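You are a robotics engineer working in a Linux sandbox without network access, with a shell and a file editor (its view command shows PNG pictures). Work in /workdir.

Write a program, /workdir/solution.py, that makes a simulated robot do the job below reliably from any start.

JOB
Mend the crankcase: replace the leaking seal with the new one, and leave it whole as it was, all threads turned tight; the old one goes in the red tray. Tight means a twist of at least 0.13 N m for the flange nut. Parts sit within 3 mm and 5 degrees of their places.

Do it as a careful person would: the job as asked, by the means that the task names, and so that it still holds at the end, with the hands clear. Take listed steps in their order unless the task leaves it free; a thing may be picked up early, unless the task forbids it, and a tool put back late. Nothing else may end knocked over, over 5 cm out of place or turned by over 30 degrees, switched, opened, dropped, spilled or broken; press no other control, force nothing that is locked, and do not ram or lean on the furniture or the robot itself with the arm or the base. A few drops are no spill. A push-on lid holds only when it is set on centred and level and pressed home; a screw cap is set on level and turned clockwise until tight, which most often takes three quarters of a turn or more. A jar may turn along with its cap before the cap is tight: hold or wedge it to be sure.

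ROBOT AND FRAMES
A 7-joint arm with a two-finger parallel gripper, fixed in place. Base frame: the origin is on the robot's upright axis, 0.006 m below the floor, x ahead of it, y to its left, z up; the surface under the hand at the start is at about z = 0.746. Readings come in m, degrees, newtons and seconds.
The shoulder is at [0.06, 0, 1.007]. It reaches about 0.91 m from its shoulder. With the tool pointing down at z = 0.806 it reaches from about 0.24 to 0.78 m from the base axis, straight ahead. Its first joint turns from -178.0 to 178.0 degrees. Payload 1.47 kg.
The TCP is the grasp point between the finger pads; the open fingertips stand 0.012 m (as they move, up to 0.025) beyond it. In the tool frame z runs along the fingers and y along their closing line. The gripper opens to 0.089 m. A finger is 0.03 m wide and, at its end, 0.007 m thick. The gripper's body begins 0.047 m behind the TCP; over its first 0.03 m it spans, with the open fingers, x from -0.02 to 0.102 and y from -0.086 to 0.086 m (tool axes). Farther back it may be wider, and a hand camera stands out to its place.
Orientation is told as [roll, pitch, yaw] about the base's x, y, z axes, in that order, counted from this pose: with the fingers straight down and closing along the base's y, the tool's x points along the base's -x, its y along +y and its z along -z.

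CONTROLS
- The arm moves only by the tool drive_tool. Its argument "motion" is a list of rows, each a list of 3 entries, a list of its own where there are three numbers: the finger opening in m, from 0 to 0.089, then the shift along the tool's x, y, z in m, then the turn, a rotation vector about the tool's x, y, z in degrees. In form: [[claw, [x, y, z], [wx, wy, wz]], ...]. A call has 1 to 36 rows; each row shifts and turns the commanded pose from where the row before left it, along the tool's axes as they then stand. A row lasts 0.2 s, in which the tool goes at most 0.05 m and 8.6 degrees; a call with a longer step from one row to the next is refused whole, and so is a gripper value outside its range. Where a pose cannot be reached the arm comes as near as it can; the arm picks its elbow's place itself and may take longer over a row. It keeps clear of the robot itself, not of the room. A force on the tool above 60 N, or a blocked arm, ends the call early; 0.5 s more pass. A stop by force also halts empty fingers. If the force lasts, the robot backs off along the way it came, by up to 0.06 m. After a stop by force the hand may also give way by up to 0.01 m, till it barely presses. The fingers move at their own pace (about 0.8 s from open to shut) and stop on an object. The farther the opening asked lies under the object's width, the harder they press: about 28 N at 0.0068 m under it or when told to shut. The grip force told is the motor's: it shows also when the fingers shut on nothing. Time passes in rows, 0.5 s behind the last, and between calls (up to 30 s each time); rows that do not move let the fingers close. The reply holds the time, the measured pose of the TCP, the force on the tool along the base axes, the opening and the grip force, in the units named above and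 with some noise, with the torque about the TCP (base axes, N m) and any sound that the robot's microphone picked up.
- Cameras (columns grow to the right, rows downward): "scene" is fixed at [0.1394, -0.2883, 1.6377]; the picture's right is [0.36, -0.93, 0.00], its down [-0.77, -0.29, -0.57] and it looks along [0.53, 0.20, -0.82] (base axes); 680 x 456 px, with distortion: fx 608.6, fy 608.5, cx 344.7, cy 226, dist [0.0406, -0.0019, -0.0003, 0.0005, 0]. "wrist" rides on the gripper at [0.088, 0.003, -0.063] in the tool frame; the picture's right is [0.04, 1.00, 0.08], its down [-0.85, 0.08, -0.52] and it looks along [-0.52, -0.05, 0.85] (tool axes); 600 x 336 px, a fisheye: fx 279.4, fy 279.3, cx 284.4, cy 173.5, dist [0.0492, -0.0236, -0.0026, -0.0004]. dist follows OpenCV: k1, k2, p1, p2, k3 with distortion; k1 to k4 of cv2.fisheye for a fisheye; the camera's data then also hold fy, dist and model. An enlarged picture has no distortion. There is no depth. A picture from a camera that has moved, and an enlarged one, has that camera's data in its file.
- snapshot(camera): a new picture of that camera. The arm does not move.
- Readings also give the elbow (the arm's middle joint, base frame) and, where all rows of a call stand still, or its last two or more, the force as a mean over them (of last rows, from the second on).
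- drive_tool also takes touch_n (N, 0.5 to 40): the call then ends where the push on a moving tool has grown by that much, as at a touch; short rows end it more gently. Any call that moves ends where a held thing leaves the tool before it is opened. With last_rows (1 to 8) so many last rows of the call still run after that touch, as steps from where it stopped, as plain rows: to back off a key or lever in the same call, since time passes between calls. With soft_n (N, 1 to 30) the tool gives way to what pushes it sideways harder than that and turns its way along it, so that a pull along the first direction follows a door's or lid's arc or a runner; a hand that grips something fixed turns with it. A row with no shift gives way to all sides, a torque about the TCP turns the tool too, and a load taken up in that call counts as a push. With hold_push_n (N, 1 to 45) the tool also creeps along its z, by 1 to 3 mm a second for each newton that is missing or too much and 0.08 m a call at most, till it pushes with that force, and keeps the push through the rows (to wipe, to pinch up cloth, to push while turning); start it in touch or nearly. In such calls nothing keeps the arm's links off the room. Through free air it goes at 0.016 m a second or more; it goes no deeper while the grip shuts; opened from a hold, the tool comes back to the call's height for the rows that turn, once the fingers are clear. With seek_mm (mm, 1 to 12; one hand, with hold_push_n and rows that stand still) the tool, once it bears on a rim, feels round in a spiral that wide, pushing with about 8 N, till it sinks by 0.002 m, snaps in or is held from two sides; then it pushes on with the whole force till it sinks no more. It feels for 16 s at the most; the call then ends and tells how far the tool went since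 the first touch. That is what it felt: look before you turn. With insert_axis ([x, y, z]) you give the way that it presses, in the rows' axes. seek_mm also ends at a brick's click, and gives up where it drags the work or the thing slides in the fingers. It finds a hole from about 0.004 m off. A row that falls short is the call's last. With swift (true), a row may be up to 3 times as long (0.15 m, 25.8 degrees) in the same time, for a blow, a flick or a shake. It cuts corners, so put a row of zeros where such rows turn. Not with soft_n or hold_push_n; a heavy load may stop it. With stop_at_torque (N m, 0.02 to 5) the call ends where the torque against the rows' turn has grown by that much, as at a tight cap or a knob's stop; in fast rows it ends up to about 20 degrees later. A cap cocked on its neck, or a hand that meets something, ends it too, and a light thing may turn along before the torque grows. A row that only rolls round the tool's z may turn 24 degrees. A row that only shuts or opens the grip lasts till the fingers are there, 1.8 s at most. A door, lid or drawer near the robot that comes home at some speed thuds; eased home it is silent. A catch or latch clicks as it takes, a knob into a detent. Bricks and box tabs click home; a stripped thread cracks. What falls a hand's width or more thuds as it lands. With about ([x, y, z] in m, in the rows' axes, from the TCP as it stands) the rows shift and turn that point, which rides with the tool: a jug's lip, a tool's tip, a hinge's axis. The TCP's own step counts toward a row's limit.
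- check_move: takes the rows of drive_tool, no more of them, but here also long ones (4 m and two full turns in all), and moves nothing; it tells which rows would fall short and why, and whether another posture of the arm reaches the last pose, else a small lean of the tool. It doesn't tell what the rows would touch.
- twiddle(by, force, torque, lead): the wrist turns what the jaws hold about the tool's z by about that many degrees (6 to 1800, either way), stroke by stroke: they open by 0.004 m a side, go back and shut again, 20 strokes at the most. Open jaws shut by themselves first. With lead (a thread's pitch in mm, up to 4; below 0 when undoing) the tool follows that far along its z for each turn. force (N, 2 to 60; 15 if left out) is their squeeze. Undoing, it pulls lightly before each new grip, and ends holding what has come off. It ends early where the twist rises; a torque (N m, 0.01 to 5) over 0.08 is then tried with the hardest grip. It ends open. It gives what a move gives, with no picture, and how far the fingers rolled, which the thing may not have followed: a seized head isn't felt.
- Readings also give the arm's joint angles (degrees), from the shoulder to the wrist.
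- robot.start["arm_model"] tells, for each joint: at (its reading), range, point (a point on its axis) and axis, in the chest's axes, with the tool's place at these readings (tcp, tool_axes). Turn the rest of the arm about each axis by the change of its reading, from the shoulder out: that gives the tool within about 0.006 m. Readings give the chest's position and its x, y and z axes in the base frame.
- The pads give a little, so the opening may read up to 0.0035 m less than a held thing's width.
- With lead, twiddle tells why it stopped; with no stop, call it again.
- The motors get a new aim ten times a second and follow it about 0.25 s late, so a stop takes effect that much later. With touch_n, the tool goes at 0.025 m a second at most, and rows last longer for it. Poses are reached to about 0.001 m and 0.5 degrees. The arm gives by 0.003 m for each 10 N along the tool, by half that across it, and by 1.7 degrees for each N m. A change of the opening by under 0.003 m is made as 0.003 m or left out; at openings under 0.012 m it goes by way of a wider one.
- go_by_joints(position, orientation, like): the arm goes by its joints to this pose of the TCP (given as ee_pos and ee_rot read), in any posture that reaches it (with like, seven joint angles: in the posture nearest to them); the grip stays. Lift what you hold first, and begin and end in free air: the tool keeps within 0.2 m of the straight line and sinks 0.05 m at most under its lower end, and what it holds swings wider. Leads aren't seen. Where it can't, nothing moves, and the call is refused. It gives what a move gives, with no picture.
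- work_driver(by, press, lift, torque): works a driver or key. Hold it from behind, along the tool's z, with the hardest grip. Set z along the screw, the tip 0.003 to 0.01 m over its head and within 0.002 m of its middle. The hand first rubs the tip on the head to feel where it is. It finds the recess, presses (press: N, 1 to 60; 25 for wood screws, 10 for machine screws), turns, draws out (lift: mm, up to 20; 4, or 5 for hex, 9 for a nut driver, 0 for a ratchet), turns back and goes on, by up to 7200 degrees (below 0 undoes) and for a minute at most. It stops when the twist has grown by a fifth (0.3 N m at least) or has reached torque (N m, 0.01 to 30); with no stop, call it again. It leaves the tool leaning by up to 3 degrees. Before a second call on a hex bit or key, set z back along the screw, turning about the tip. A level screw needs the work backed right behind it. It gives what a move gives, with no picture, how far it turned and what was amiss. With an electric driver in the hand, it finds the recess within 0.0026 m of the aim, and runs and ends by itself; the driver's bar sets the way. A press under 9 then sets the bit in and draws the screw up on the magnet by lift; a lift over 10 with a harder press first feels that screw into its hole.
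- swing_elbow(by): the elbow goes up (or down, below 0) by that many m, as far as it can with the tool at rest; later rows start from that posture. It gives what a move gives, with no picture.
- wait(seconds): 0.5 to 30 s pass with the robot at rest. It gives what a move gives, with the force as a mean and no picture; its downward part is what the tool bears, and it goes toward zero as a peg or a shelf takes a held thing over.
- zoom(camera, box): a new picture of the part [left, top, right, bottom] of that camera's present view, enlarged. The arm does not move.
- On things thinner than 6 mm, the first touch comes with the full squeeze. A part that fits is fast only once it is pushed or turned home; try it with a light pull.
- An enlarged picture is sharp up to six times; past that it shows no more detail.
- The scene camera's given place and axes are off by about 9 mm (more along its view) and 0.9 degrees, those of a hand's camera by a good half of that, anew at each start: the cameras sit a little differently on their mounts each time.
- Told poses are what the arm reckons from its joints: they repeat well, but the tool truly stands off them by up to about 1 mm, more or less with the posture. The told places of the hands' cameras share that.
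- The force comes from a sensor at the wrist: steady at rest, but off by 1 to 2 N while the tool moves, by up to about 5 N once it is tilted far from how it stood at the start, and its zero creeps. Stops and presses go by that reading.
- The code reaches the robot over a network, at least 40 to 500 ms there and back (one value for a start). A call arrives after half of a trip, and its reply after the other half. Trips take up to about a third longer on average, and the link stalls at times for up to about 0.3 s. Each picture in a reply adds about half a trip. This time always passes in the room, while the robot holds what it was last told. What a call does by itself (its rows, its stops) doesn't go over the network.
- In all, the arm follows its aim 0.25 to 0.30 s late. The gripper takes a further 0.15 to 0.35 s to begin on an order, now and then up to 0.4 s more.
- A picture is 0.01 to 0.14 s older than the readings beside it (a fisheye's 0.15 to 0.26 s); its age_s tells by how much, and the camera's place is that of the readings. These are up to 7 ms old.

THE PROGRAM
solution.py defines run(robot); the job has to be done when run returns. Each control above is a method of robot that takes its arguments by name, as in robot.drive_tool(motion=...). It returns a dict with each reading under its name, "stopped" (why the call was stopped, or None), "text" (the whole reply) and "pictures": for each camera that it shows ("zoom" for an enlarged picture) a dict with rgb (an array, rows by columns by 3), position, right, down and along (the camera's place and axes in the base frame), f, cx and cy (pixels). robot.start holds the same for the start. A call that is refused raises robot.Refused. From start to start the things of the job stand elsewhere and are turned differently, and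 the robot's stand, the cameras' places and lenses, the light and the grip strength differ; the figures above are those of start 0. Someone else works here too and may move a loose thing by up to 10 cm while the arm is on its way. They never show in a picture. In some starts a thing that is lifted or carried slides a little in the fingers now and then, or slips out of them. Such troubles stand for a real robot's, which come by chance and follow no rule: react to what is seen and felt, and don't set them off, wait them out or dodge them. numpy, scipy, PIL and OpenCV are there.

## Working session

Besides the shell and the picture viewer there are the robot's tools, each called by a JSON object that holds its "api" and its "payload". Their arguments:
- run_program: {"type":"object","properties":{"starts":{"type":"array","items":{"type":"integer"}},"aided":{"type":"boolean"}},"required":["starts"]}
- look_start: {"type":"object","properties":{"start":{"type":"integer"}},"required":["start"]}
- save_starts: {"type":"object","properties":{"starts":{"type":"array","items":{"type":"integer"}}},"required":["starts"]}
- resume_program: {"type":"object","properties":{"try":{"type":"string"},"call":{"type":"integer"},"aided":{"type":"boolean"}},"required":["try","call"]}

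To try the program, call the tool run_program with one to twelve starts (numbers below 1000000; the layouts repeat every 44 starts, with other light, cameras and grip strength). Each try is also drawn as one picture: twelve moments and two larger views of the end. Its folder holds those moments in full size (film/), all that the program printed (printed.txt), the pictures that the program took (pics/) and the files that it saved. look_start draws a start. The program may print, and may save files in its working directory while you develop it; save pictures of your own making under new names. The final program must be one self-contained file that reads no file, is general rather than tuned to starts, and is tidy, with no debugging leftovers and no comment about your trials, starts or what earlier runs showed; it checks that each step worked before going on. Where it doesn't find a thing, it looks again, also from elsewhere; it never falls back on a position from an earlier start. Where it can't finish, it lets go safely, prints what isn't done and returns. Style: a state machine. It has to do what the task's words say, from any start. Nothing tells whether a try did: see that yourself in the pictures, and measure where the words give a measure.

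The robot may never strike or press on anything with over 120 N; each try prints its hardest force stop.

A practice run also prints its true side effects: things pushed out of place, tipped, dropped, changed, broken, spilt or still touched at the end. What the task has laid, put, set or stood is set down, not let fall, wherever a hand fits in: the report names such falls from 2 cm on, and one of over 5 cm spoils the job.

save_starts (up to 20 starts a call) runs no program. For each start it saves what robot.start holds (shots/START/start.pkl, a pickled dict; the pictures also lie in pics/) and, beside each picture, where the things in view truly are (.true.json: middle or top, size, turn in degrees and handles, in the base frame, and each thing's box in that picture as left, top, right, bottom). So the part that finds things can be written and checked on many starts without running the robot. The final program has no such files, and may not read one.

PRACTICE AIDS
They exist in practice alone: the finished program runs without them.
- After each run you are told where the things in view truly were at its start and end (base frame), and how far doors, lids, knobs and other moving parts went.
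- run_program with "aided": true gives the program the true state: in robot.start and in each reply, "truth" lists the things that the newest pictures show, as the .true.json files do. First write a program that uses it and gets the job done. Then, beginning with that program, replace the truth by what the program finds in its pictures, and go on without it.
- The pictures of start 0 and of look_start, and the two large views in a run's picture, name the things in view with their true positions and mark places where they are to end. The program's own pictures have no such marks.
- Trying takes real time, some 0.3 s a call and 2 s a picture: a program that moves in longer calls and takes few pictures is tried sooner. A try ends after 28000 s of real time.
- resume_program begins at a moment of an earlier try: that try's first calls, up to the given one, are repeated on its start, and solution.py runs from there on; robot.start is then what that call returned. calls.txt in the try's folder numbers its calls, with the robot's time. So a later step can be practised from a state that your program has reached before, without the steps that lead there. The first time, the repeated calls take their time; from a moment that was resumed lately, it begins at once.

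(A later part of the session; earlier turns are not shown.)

```bash
cd /workdir && wc -l src/*.py
```

```text
   11 src/00_head.py
   87 src/10_geometry.py
   68 src/20_sizes.py
  217 src/30_view.py
   79 src/35_models.py
   94 src/40_spot.py
  169 src/50_arm.py
  147 src/60_bench.py
   65 src/65_match.py
  495 src/80_repair.py
 1432 total
```

```bash
cd /workdir && sed -n 1,420p src/80_repair.py
```

```text
# ---------------------------------------------------------------- the job

TABLE_GUESS = 0.746
STROKE = 60
STROKE_LEAD = THREAD_LEAD * STROKE / 360
TIGHT, TIGHTEN_TO = 0.15, 0.19
SEAL_PUSHES = 20, 32, 40
MOST_TROUBLES, MOST_STATES = 8, 60       # in one step of the plan


class State(Enum):
    FIND_CRANKCASE = auto()
    MEASURE = auto()
    SURVEY = auto()
    NEXT_STEP = auto()
    LOCATE = auto()
    SEARCH = auto()
    GRIP = auto()
    UNSCREW = auto()
    LIFT = auto()
    PARK = auto()
    DISCARD = auto()
    FIT = auto()
    PRESS = auto()
    SCREW = auto()
    RECOVER = auto()
    GIVE_UP = auto()
    WITHDRAW = auto()
    DONE = auto()


class Repair:
    """The state machine. Each state is the method of its name and returns the next state.

    A step of the plan takes one part to its goal. LOCATE looks at that part before and after
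    everything that is done to it, and picks the next state from where it is seen to be.
    """

    def __init__(self, robot):
        self.robot = robot
        self.arm = Arm(robot)
        self.eyes = Eyes(robot, self.arm)
        self.state = State.FIND_CRANKCASE
        self.label = self.bench = self.part = self.goal = None
        self.plan, self.troubles = [], []
        self.visited = []

    def run(self):
        while self.state is not State.DONE:
            self.state = self.step()

    def step(self):
        self.visited.append(self.state)
        try:
            return getattr(self, self.state.name.lower())()
        except (Trouble, self.robot.Refused) as trouble:
            self.troubles.append(str(trouble))
            return {State.GIVE_UP: State.WITHDRAW, State.WITHDRAW: State.DONE}.get(self.state, State.RECOVER)

    # ------------------------------------------------------------ getting to know the bench

    def find_crankcase(self):
        """Spot it from where the hand is, else from other places over the bench; confirm it by its label."""
        arm, eyes = self.arm, self.eyes
        for outward in (None, 0, -45, -90, 45):
            if outward is not None:
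                arm.unfold(Pose(heading(outward) * 0.45 + UP * (TABLE_GUESS + 0.37), hand_axes(outward + 150)))
            for rough in filter(None, [best(spot_crankcase(view, TABLE_GUESS), 0.62)
                                       for view in (eyes.wide(), eyes.scene())]):
                label = rough.shifted(UP * LABEL_HEIGHT)
                tool = eyes.overhead(label.outer([0.02, 0, 0.2]), label.yaw)
                if in_reach(tool):
                    arm.unfold(tool)
                    view = eyes.close_up(label.outer(LABEL.points), 0.07)
                    self.label = match_label(view, label, 0.07, range(-10, 11, 5))
                    if self.label:
                        return State.MEASURE
        raise Trouble("the crankcase was not found")

    def measure(self):
        """Look at the label and the nuts from several sides and feel the pump's top, to calibrate on them."""
        arm, eyes = self.arm, self.eyes
        label, sightings = self.label.at(TABLE_GUESS + LABEL_HEIGHT), []
        arm.claw = 0.0
        for side, place in ((0, (-35, 45, 95)), (0, (-35, -45, 95)), (-120, (0, 0, 65)), (120, (0, 0, 65)),
                            (0, (0, 0, 65))):
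            arm.move(Pose(label.outer(np.array(place) * MM), hand_axes(label.yaw + side)))
            view = eyes.close_up(self.label.outer(LABEL.points), 0.022)
            seen = match_label(view, self.label, 0.028)
            if not seen:
                raise Trouble("the pump's label was not seen")
            sightings.append((view, seen.p, UP * LABEL_HEIGHT))
        arm.move(Pose(np.mean([seen for _, seen, _ in sightings[2:]], 0), arm.aim.R).at(label.p[2] + 0.05))
        if not arm.feel(arm.aim.shifted(-UP * 0.07), 4):
            raise Trouble("the pump's top was not felt")
        top = arm.pose.p[2] - tip_reach(arm.width)
        arm.move(arm.aim.shifted(UP * 0.02))

        self.bench = Bench(*eyes.calibrate(sightings, label, top))
        for nut in sorted(self.bench.nuts, key=lambda nut: wrap(nut.side - label.yaw)):
            crown = self.bench.case.inner(nut.seat.p + UP * nut.height) / nut.scale
            for way_round in (1, -1):
                self.travel(self.above(nut.grasp(self.stroke_end(nut, way_round)), nut).shifted(UP * 0.01), nut.opening)
                view = eyes.close_up(nut.seat.outer(nut.outline.points), 8 * MM)
                seen = match(view, nut, nut.seat, 8 * MM)
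                if not seen:
                    raise Trouble("one of the nuts was not seen")
                sightings.append((view, seen.p + UP * nut.height, crown))
        self.bench = Bench(*eyes.calibrate(sightings, label, top))
        return State.SURVEY

    def survey(self):
        """Look round from above for the leaflet, the tray, the new seal and bare table; make the plan."""
        bench = self.bench
        views = list(self.look_round(bench.case.p))
        bench.bare = spot_bare_table(views, bench.case)
        bench.leaflet = best((spot_leaflet(view, bench.case) for view in views), 0.3)
        for view in views:
            self.note_tray(view)
        blue = best((strength - flat_distance(point, bench.case.p), point)
                    for view in views for strength, point in spot_blue(view, bench.table))
        bench.new_seal.pose = upright(bench.ground(bench.free_spot(bench.new_seal) if blue is None else blue))
        covers = [*bench.nuts, *bench.spacers, bench.pump, bench.shield]
        self.plan = [(part, State.PARK) for part in covers] + [(bench.old_seal, State.DISCARD)]
        self.plan += [(part, State.FIT) for part in (bench.new_seal, *covers[::-1])]
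        return State.NEXT_STEP

    def look_round(self, point):
        """Wide pictures from above the point, to its sides."""
        outward = bearing(point)
        place = heading(outward) * np.clip(np.hypot(*point[:2]), 0.4, 0.58) + UP * (self.bench.table + 0.39)
        for side, lean in ((-90, 0), (0, 20), (90, 0)):
            self.travel(self.eyes.overhead(place, outward + side, lean), WIDEST)
            yield self.eyes.wide()

    def note_tray(self, view):
        """Take the tray's place from the picture if it shows one near the crankcase."""
        for pose, size in spot_trays(view, self.bench.table):
            if flat_distance(pose.p, self.bench.case.p) < 0.5:
                self.bench.tray, self.bench.tray_size = pose, size
                return True
        return False

    # ------------------------------------------------------------ moving about and looking

    def travel(self, goal, opening=None):
        """Go up, over everything on the way, and down to the goal."""
        arm, bench = self.arm, self.bench
        load = [hand_points(arm.claw), hand_points(opening or arm.claw)]
        load = np.concatenate(load + [part.hold.outer(part.surface()) for part in bench.parts if part.hold])
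        direct = np.array([pose.outer(load) for pose in way(arm.aim, goal, 0.01, eased=False)])
        if np.linalg.norm((direct[-1] - arm.aim.outer(load))[:, :2], axis=1).max() < 0.02:
            z = max(arm.aim.p[2], goal.p[2])
        else:
            swept = np.array([pose.outer(load) for pose in way(arm.aim.at(0), goal.at(0), 0.01, eased=False)])
            z = max(0.015 - bench.clearance(swept, 0.012), bench.table + 0.06 - swept[..., 2].min())
        corners = [pose.at(z) for pose in (arm.aim, goal) if pose.p[2] < z - MM]
        arm.claw = opening or arm.claw
        arm.move(*corners, goal)

    def above(self, tool, part):
        """The tool pose raised till the fingertips are clear of the part and of its post."""
        top = part.pose.outer(part.surface())[:, 2].max()
        top = max(top, part.post_top) + 0.012 if part.on_post() else top + 0.025
        return tool.shifted(UP * (top - tool.outer(hand_points(part.opening))[:, 2].min()))

    def look_at(self, part, reach):
        """Go above where the part is thought to be, ready to grip; returns its pose as seen, or None."""
        self.travel(self.above(self.bench.grasp(part), part), part.opening)
        view = self.eyes.close_up(part.pose.outer(part.outline.points), reach)
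        return match(view, part, part.pose, reach)

    def look_in_hand(self):
        """See how the held part lies in the fingers; returns how far it has slid."""
        part = self.part
        points = part.hold.outer(part.outline.points)
        seen = match_held(self.eyes.close_up(self.arm.pose.outer(points), 7 * MM), part)
        if not seen:
            raise Trouble(f"the {part.name} is no longer seen in the fingers")
        slide = np.linalg.norm(seen.outer(part.outline.points) - points, axis=1).mean()
        if slide > 0.9 * MM or part.kind is PUMP:
            part.hold = seen
        return slide

    def holding(self):
        """Whether the fingers are still kept apart by the part they took."""
        return bool(self.part and self.part.hold) and self.arm.width > self.arm.claw + 0.15 * self.part.kind.squeeze

    def let_go(self, room=None):
        """Open the fingers, note where the part is left, and rise clear of it."""
        arm, part = self.arm, self.part
        if part.hold:
            pose, part.hold = arm.pose @ part.hold, None
            part.pose = upright(pose.p if part.on_post(pose) else self.bench.ground(pose.p), pose.yaw)
        arm.grip(part.width + room if room else part.opening)
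        arm.move(arm.aim.at(max(arm.aim.p[2], self.above(arm.aim, part).p[2])))

    # ------------------------------------------------------------ choosing what to do

    def next_step(self):
        self.troubles, self.visited = [], []
        if not self.plan:
            print("Done: the new seal is in, the crankcase is whole and tight, the old seal is in the tray.")
            return State.WITHDRAW
        self.part, self.goal = self.plan.pop(0)
        return State.LOCATE

    def locate(self):
        part = self.part
        if len(self.visited) > MOST_STATES:
            self.troubles.append(f"the {part.name} does not stay where it is put")
            return State.GIVE_UP
        seen = self.look_at(part, 4 * MM if part.on_post() else 15 * MM)
        if not seen:
            return State.SEARCH
        moved = flat_distance(seen.p, part.pose.p)
        part.pose = seen
        if moved > 4 * MM:
            return State.LOCATE
        if self.goal is State.FIT and part.on_post():
            if not part.fast and part.kind in (NUT, NEW_SEAL):
                return State.SCREW if part.kind is NUT else State.PRESS
            if np.linalg.norm(seen.p - part.seat.p) < 2 * MM:
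                return State.NEXT_STEP
        if self.goal is State.PARK and not part.on_post():
            return State.NEXT_STEP
        if self.goal is State.DISCARD and not part.on_post():
            self.arm.move(self.arm.aim.at(self.bench.table + 0.16))
            if self.note_tray(self.eyes.wide()) and self.bench.in_tray(part.pose.p, 0.012):
                return State.NEXT_STEP
        return State.GRIP

    def search(self):
        """Look for a part that is not where it was left: along its post, then from above in wider circles."""
        bench, eyes, part = self.bench, self.eyes, self.part
        lost = part.pose.p
        if flat_distance(lost, part.seat.p) < 0.02:
            part.pose = part.seat
            self.travel(self.above(bench.grasp(part), part).shifted(UP * 0.02), part.opening)
            seen = match_on_post(eyes.close_up(part.seat.outer(part.surface()), part.post_top - part.seat.p[2]), part)
            if seen:
                part.pose = seen
                return State.LOCATE
        step = 3 * MM if part.kind is PUMP else 1.5 * MM
        for offset in [STILL] + [heading(angle) * out for out in (0.1, 0.22) for angle in range(0, 360, 60)]:
            middle = bench.ground(lost + offset)
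            tools = [eyes.overhead(at_height(middle, bench.table + 0.26 + part.height) - heading(bearing(middle)) * back,
                                   bearing(middle) + side, lean)
                     for back, side, lean in ((0, 0, 20), (0, 140, 20), (0.1, 0, 40), (0.2, 0, 55))]
            for tool in [tool for tool in tools if in_reach(tool)][:1]:
                self.travel(tool, WIDEST)
                places = bench.ground(middle + grid(0.115, step))
                for other in bench.standing(part):
                    places = places[np.linalg.norm(places - other.pose.p, axis=1) > 8 * MM]
                seen = best(match_anywhere(eyes.close_up(places, part.radius), part, places, step), GOOD_FIT)
                if seen:
                    part.pose = seen
                    return State.LOCATE
        raise Trouble(f"the {part.name} was not found")

    # ------------------------------------------------------------ taking a part

    def close_on(self, part):
        """Go down round the part from above it and shut the fingers."""
        arm, grasp = self.arm, self.bench.grasp(part)
        self.travel(self.above(grasp, part), part.opening)
        if arm.feel(grasp, 7, 5 * MM):
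            raise Trouble(f"the fingers met something on the way to the {part.name}")
        arm.grip(part.width - part.kind.squeeze)
        if not -3.5 * MM < arm.width - part.width < 2 * MM:
            raise Trouble(f"the fingers did not shut on the {part.name}")

    def grip(self):
        arm, part = self.arm, self.part
        self.close_on(part)
        side = wrist_angles(arm.aim)[1]
        guess = upright(part.pose.p, side - part.kind.sides[0])
        view = self.eyes.close_up(guess.outer(part.outline.points), 6 * MM)
        seen = match(view, part, guess, 3 * MM)
        if not seen:
            raise Trouble(f"the {part.name} was not seen between the fingers")
        part.pose, part.hold = seen, view.tool.inverse() @ seen
        part.square = np.linalg.norm(wrist_angles(arm.aim)[0]) < 2
        if part.on_post() and part.fast and self.goal is not State.FIT:
            part.seat = upright(seen.p, seen.yaw if part.kind is PUMP else part.seat.yaw)
        part.fast = False
        return State.UNSCREW if part.kind is NUT and part.on_post() else State.LIFT

    def stroke_end(self, nut, way_round):
        """The camera's bearing at the end of a stroke: clockwise for 1, the other way for -1."""
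        outward = bearing(nut.seat.p)
        most = WRIST_RANGE - STROKE / 2
        middle = wrap(nut.side - outward)
        return outward + middle + np.clip(np.clip(middle, -most, most) - middle, -15, 15) - way_round * STROKE / 2

    def unscrew(self):
        """Undo the nut by strokes that keep the hand off the pump, till a light pull lifts it."""
        arm, nut = self.arm, self.part
        arm.roll(wrist_angles(arm.aim)[1] - self.stroke_end(nut, -1))
        left = max(0, nut.seat.p[2] + THREAD_LENGTH * nut.scale - nut.pose.p[2])
        climbs = [STROKE_LEAD] * int(left / STROKE_LEAD)
        for _ in range(8):
            arm.strokes(-STROKE, nut.opening, climbs + [0])
            turning = arm.aim
            if not arm.feel(turning.shifted(UP * 5 * MM), 5) and self.holding():
                return State.LIFT
            arm.grip(nut.opening)
            arm.move(turning)
            arm.grip(nut.width - nut.kind.squeeze)
            climbs = [STROKE_LEAD, 0]
        raise Trouble("the nut does not come off")

    def lift(self):
        arm, part = self.arm, self.part
        if part.on_post():
            rise = part.post_top + 6 * MM - (arm.aim @ part.hold).p[2]
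            if arm.feel(arm.aim.shifted(UP * rise), 40 if part.kind.post is SHAFT else 12, 5 * MM):
                raise Trouble(f"the {part.name} does not come off")
        else:
            arm.move(arm.aim.shifted(UP * 0.012))
        return self.goal if part.square or self.goal is not State.FIT else State.PARK

    # ------------------------------------------------------------ putting it down

    def resting(self, axes, spot):
        """The tool pose with these axes at which the held part, or else a finger, rests on the spot."""
        part, tool = self.part, Pose(STILL, axes)
        surface = (tool @ part.hold).outer(part.surface())
        lowest = min(surface[:, 2].min(), tool.outer(hand_points(part.width))[:, 2].min())
        return tool.shifted(spot - at_height((tool @ part.hold).p, lowest))

    def set_down(self, spot, leans=(0,)):
        """Carry the held part to the spot and lower it till it touches."""
        arm, part = self.arm, self.part
        for _ in range(3):
            level = [turn(UP * yaw) @ part.hold.R.T for yaw in range(0, 360, 15)]
            side = wrist_angles(arm.aim)[1]
            tool = self.bench.roomiest(
                [(lean / 8 + abs(wrap(bearing(axes[:, 0]) - side)) / 150,
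                  self.resting(turn(heading(bearing(axes[:, 0]) - 90) * lean) @ axes, spot))
                 for axes in level for lean in leans], part)
            self.travel(tool.shifted(UP * 0.018))
            if self.look_in_hand() < 2.5 * MM:
                break
        if not arm.feel(tool.shifted(-UP * 0.012), 9 if part.kind is PUMP else 3.5):
            raise Trouble(f"nothing was felt under the {part.name}")
        if arm.pose.p[2] - tool.p[2] > 5 * MM:
            self.bench.bare[np.linalg.norm((PLAN - spot)[..., :2], axis=-1) < part.radius] = False
            raise Trouble(f"the {part.name} did not come down level with its spot")

    def park(self):
        part = self.part
        self.set_down(self.bench.free_spot(part))
        self.let_go()
        return State.LOCATE

    def discard(self):
        arm, bench, part = self.arm, self.bench, self.part
        places = [bench.tray.p] if bench.tray else []
        for place, side in [(place, side) for place in places + [bench.case.p] for side in (-70, 0, 70)]:
            outward = bearing(place)
            self.travel(Pose(heading(outward) * min(np.hypot(*place[:2]), 0.68) + UP * (bench.table + 0.2),
                             hand_axes(outward + side)))
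            if self.note_tray(self.eyes.wide()):
                break
        else:
            raise Trouble("the red tray was not found")
        self.set_down(bench.tray.p + UP * TRAY_FLOOR, (0, 8, 16, 24, 32))
        self.let_go(8 * MM)
        return State.LOCATE

    def fit(self):
        """Lower the held part over its post, feeling round for the way in if it lands on the tip."""
        arm, part = self.arm, self.part
        seat = part.seat
        if part.kind is NUT:
            seat = upright(seat.p + UP * THREAD_LENGTH * part.scale, self.stroke_end(part, -1))
        over = UP * (part.post_top + 4 * MM - seat.p[2])
        self.travel(seat.shifted(over) @ part.hold.inverse())
        if self.look_in_hand() > 2 * MM and self.visited.count(State.FIT) < 3:
            return State.PARK
        force, short = {NUT: (3.5, 1.3 * MM), SPACER: (6, 2 * MM), PUMP: (11, 2 * MM),
                        SHIELD: (6, 2 * MM), NEW_SEAL: (8, 25 * MM)}[part.kind]
        for offset in [np.zeros(3)] + [heading(part.side + angle) * 1.2 * MM for angle in (0, 180, 90, 270)]:
            tool = seat.shifted(offset) @ part.hold.inverse()
            arm.align(tool.at(arm.aim.p[2]))
            for _ in range(2):
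                arm.feel(tool.shifted(-UP * (force * 0.6 + 2) * MM), force, 2.5 * MM)
                if arm.pose.p[2] - tool.p[2] < short:
                    part.fast = part.kind not in (NUT, NEW_SEAL)
                    if part.kind is NUT:
                        arm.roll(STROKE)
                    self.let_go()
                    part.pose = upright(seat.p, part.pose.yaw)
                    return State.PRESS if part.kind is NEW_SEAL else State.LOCATE
            arm.move(arm.aim.shifted(UP * 4 * MM))
            self.look_in_hand()
        raise Trouble(f"the {part.name} does not go on")

    # ------------------------------------------------------------ making it fast

    def press(self):
        """Push the seal home with a fingertip on either side of the shaft."""
        arm, seal = self.arm, self.part
        opening = 2 * SHAFT[0] * seal.scale + 6 * MM
        home = Pose(seal.seat.p + UP * (seal.height + tip_reach(opening)), hand_axes(seal.side))
        self.travel(self.above(home, seal), opening)
        for force in SEAL_PUSHES:
            arm.feel(home.shifted(-UP * 0.03), force, 3 * MM)
            if arm.heard:
                break
        proud = arm.pose.p[2] - home.p[2]
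        arm.move(self.above(home, seal))
        if proud > 2.5 * MM:
            raise Trouble("the new seal does not go home")
        seal.pose, seal.fast = seal.seat, True
        return State.LOCATE

    def screw(self):
        """Run the nut down by quick strokes, feel for its seat by slow ones, and tighten it by small turns."""
```

```bash
cd /workdir && sed -n 420,500p src/80_repair.py && cat src/50_arm.py
```

```text
        """Run the nut down by quick strokes, feel for its seat by slow ones, and tighten it by small turns."""
        arm, nut = self.arm, self.part
        slack = arm.twist
        self.close_on(nut)
        end = self.stroke_end(nut, 1)
        seated = arm.roll(wrist_angles(arm.aim)[1] - end, 5, stop_at_torque=0.06)
        quick = int((nut.pose.p[2] - nut.seat.p[2]) / STROKE_LEAD) - 6
        if quick > 0 and not seated:
            arm.strokes(STROKE, nut.opening, [-STROKE_LEAD] * quick)
        lowest = nut.grasp(end).p[2] + nut.seat.p[2] - nut.pose.p[2]
        for _ in range(18):
            while seated or arm.twist - slack > 0.05:
                if self.tighten(slack, end):
                    self.let_go()
                    nut.pose, nut.fast = nut.seat, True
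                    return State.LOCATE
                seated = arm.roll(max(0, wrist_angles(arm.aim)[1] - end), 5, stop_at_torque=0.06)
            arm.grip(nut.opening)
            arm.move(arm.aim.at(max(lowest, arm.aim.p[2] - STROKE_LEAD)))
            arm.roll(-STROKE)
            slack = arm.twist
            arm.grip(nut.width - nut.kind.squeeze)
            seated = arm.roll(STROKE, 5, stop_at_torque=0.06)
        raise Trouble("the nut does not get tight")

    def tighten(self, slack, end):
        """Turn on by small steps while the twist grows; returns False if the nut turns freely after all."""
        arm, twists = self.arm, [self.arm.twist - slack]
        while twists[-1] < TIGHTEN_TO and wrist_angles(arm.aim)[1] > end - 18:
            arm.roll(3)
            twists.append(arm.twist - slack)
            if max(twists) < 0.04:
                return False
            if twists[-1] < max(twists) - 0.03:
                break
        if max(twists) < TIGHT:
            raise Trouble("the fingers slipped round the nut before it was tight")
        return True

    # ------------------------------------------------------------ trouble, and the end

    def recover(self):
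        """Put down or let go of what is in the hand, and take the step up again."""
        if len(self.troubles) > MOST_TROUBLES:
            return State.GIVE_UP
        if not self.part:
            self.arm.move(self.arm.aim.at(TABLE_GUESS + 0.32))
            return State.FIND_CRANKCASE
        if self.holding() and not self.part.on_post(self.arm.pose @ self.part.hold):
            return State.PARK
        self.let_go()
        return State.LOCATE

    def give_up(self):
        arm, part = self.arm, self.part
        tasks = {State.PARK: "take off the {}", State.DISCARD: "put the {} in the red tray", State.FIT: "fit the {}"}
        left = [tasks[goal].format(part.name) for part, goal in [(part, self.goal)] + self.plan if part]
        print(f"Stopped: {self.troubles[-1]}. Not done: {', '.join(left) or 'the whole job'}.")
        if self.holding():
            arm.feel(arm.aim.at(self.bench.table), 9, 5 * MM)
        if part:
            self.let_go()
        return State.WITHDRAW

    def withdraw(self):
        arm = self.arm
        if self.bench:
            outward = bearing(self.bench.case.p)
            self.travel(Pose(heading(outward) * 0.42 + UP * (self.bench.table + 0.32), hand_axes(outward)), WIDEST)
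        else:
            arm.move(arm.aim.at(TABLE_GUESS + 0.32))
        return State.DONE


def run(robot):
    Repair(robot).run()
# ---------------------------------------------------------------- the arm and its cameras

STILL = [0.0, 0.0, 0.0]


class Trouble(Exception):
    """A step did not go as it should."""


class Arm:
    """Drives the arm, and keeps its latest readings and the pose it was last told to take."""

    def __init__(self, robot):
        self.robot = robot
        self.read(robot.start)
        self.aim, self.claw = self.pose, min(self.width, WIDEST)

    def read(self, reply):
        axes = Rotation.from_euler("xyz", reply["ee_rot"], degrees=True).as_matrix()
        self.pose = Pose(reply["ee_pos"], axes @ FINGERS_DOWN)
        self.force = np.array(reply["contact_force"])
        self.twist = reply["ft_torque"][2]
        self.width = reply["width"]
        self.heard = str(reply.get("heard") or "")
        return reply.get("stopped")

    def drive(self, rows, **stops):
        """Run the rows; returns why they were cut short, or None."""
        for first in range(0, len(rows), 36):
            stopped = self.read(self.robot.drive_tool(motion=rows[first:first + 36], **stops))
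            if stopped and "left the tool" in stopped:
                self.aim = self.pose
                raise Trouble("the part slipped out of the fingers")
            if stopped:
                return stopped
        return None

    def follow(self, poses, **stops):
        steps = [a.inverse() @ b for a, b in zip([self.aim] + poses, poses)]
        stopped = self.drive([[self.claw, step.p.round(7).tolist(), turn_vector(step.R).round(5).tolist()]
                              for step in steps], **stops)
        self.aim = poses[-1]
        return stopped

    def move(self, *goals):
        """Go through free air by way of the goals and come to rest; what is left over trims the next move."""
        poses = []
        for start, goal in zip((self.aim, *goals), goals):
            poses += way(start, goal, 0.04) + [goal]
        stopped = self.follow(poses + [goals[-1]])
        if stopped or np.linalg.norm(self.pose.p - self.aim.p) > 0.008:
            self.aim = self.pose
            raise Trouble(f"the arm did not get there ({stopped or 'out of reach'})")
        self.aim = blend(self.aim, self.pose, 0.4)

    def align(self, goal):
        """Go to the goal, and again while the readings show the hand to be off it."""
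        for _ in range(3):
            self.move(goal)
            if flat_distance(self.pose.p, goal.p) < 0.55 * MM and abs(wrap(self.pose.yaw - goal.yaw)) < 0.25:
                break

    def feel(self, goal, force, step=2 * MM):
        """Go slowly up or down to the goal; returns True if the push grew by `force` on the way."""
        start = self.aim
        stopped = self.follow(way(start, goal, step, eased=False), touch_n=force)
        if stopped:
            self.aim = blend(start, goal, np.clip((self.pose.p - start.p)[2] / (goal.p - start.p)[2], 0, 1))
        return bool(stopped)

    def unfold(self, goal):
        """Go to the goal by the joints, into the posture with the elbow up."""
        outward = bearing(goal.p)
        angles = Rotation.from_matrix(goal.R @ FINGERS_DOWN).as_euler("xyz", degrees=True)
        stopped = self.read(self.robot.go_by_joints(
            position=goal.p.tolist(), orientation=angles.tolist(),
            like=[outward, 20, 0, 100, 0, 80, outward - wrist_angles(goal)[1]]))
        self.aim = self.pose if stopped else goal
        if stopped:
            raise Trouble(f"the arm did not get there ({stopped})")
        self.move(goal)

    def grip(self, width):
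        self.claw = float(np.clip(width, 0, WIDEST))
        self.drive([[self.claw, STILL, STILL]])

    def roll(self, angle, step=20, **stops):
        """Turn clockwise about the tool's axis; returns True if a stop ended it."""
        count = int(np.ceil(abs(angle) / step)) or 1
        stopped = self.drive([[self.claw, STILL, [0, 0, angle / count]]] * count, **stops)
        if stopped:
            angle = wrap(self.aim.yaw - self.pose.yaw)
        self.aim = self.aim @ Pose(STILL, turn(UP * angle))
        return bool(stopped)

    def strokes(self, angle, opening, climbs):
        """For each climb: open, rise by it, swing back, shut as before and turn clockwise by `angle`."""
        rows = []
        for climb in climbs:
            rows += [[opening, STILL, STILL], [opening, [0, 0, -climb], STILL]]
            rows += [[opening, STILL, [0, 0, -angle / 3]]] * 3 + [[self.claw, STILL, STILL]]
            rows += [[self.claw, STILL, [0, 0, angle / 3]]] * 3
        stopped = self.drive(rows)
        self.aim = self.pose if stopped else self.aim.shifted(UP * sum(climbs))
        if stopped:
            raise Trouble(f"turning was cut short ({stopped})")


class Eyes:
    """Takes pictures, and keeps how the hand's camera truly sits on the hand."""

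    def __init__(self, robot, arm):
        self.robot, self.arm = robot, arm
        self.lens = robot.snapshot(camera="wrist")["pictures"]["wrist"]
        self.mount = self.told_mount = arm.pose.inverse() @ told_pose(self.lens)

    def from_hand(self, picture):
        tool = told_pose(picture) @ self.told_mount.inverse()
        return View(picture, tool @ self.mount, tool, self.arm.width)

    def overhead(self, place, side, lean=20):
        """The tool pose that brings the camera to the place; at the usual lean it looks about straight down."""
        axes = hand_axes(side, lean)
        return Pose(place - axes @ self.mount.p, axes)

    def scene(self):
        return View(self.robot.snapshot(camera="scene")["pictures"]["scene"])

    def wide(self):
        return self.from_hand(self.robot.snapshot(camera="wrist")["pictures"]["wrist"])

    def close_up(self, points, margin):
        """An enlarged picture of the points and a margin round them."""
        view = View(self.lens, self.arm.pose @ self.mount)
        size = np.array(view.rgb.shape[1::-1])
        pixels = view.project(points)
        half = np.ptp(pixels, axis=0).max() / 2 + margin / MM * view.pixels_per_mm(points.mean(0))
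        half = np.clip(half, 50, size[1] / 2)
        middle = np.clip((pixels.min(0) + pixels.max(0)) / 2, half, size - half)
        box = np.concatenate([middle - half, middle + half]).round(1).tolist()
        return self.from_hand(self.robot.zoom(camera="wrist", box=box)["pictures"]["zoom"])

    def calibrate(self, sightings, case, top):
        """Fit the camera's mount and the crankcase's pose and scale together; returns the latter two.

        A sighting is (view, point as seen, that point on the nominal crankcase); `top` is the
        height at which the pump's top was felt.
        """
        rays = np.array([view.pose.inner(seen) for view, seen, _ in sightings])
        rays /= np.linalg.norm(rays, axis=1, keepdims=True)
        doubts = np.array([6, 6, 6, 0.4, 0.4, 0.4, 30, 30, 2, 4])

        def unpack(values):
            scale = 1 + values[9] / 100
            pose = case.nudged(np.array([*values[6:8], 0, 0, 0, values[8]]))
            return self.told_mount.nudged(values[:6]), pose.at(top - PUMP_TOP * scale), scale

        def misses(values):
            mount, pose, scale = unpack(values)
            points = [(view.tool @ mount).inner(pose.outer(point * scale)) for view, _, point in sightings]
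            return np.concatenate([np.cross(points, rays).ravel() / (0.2 * MM), values / doubts])

        fit = least_squares(misses, np.zeros(10))
        if np.abs(fit.fun).max() > 6:
            raise Trouble("the views of the crankcase do not agree")
        self.mount, case, scale = unpack(fit.x)
        return case, scale
```

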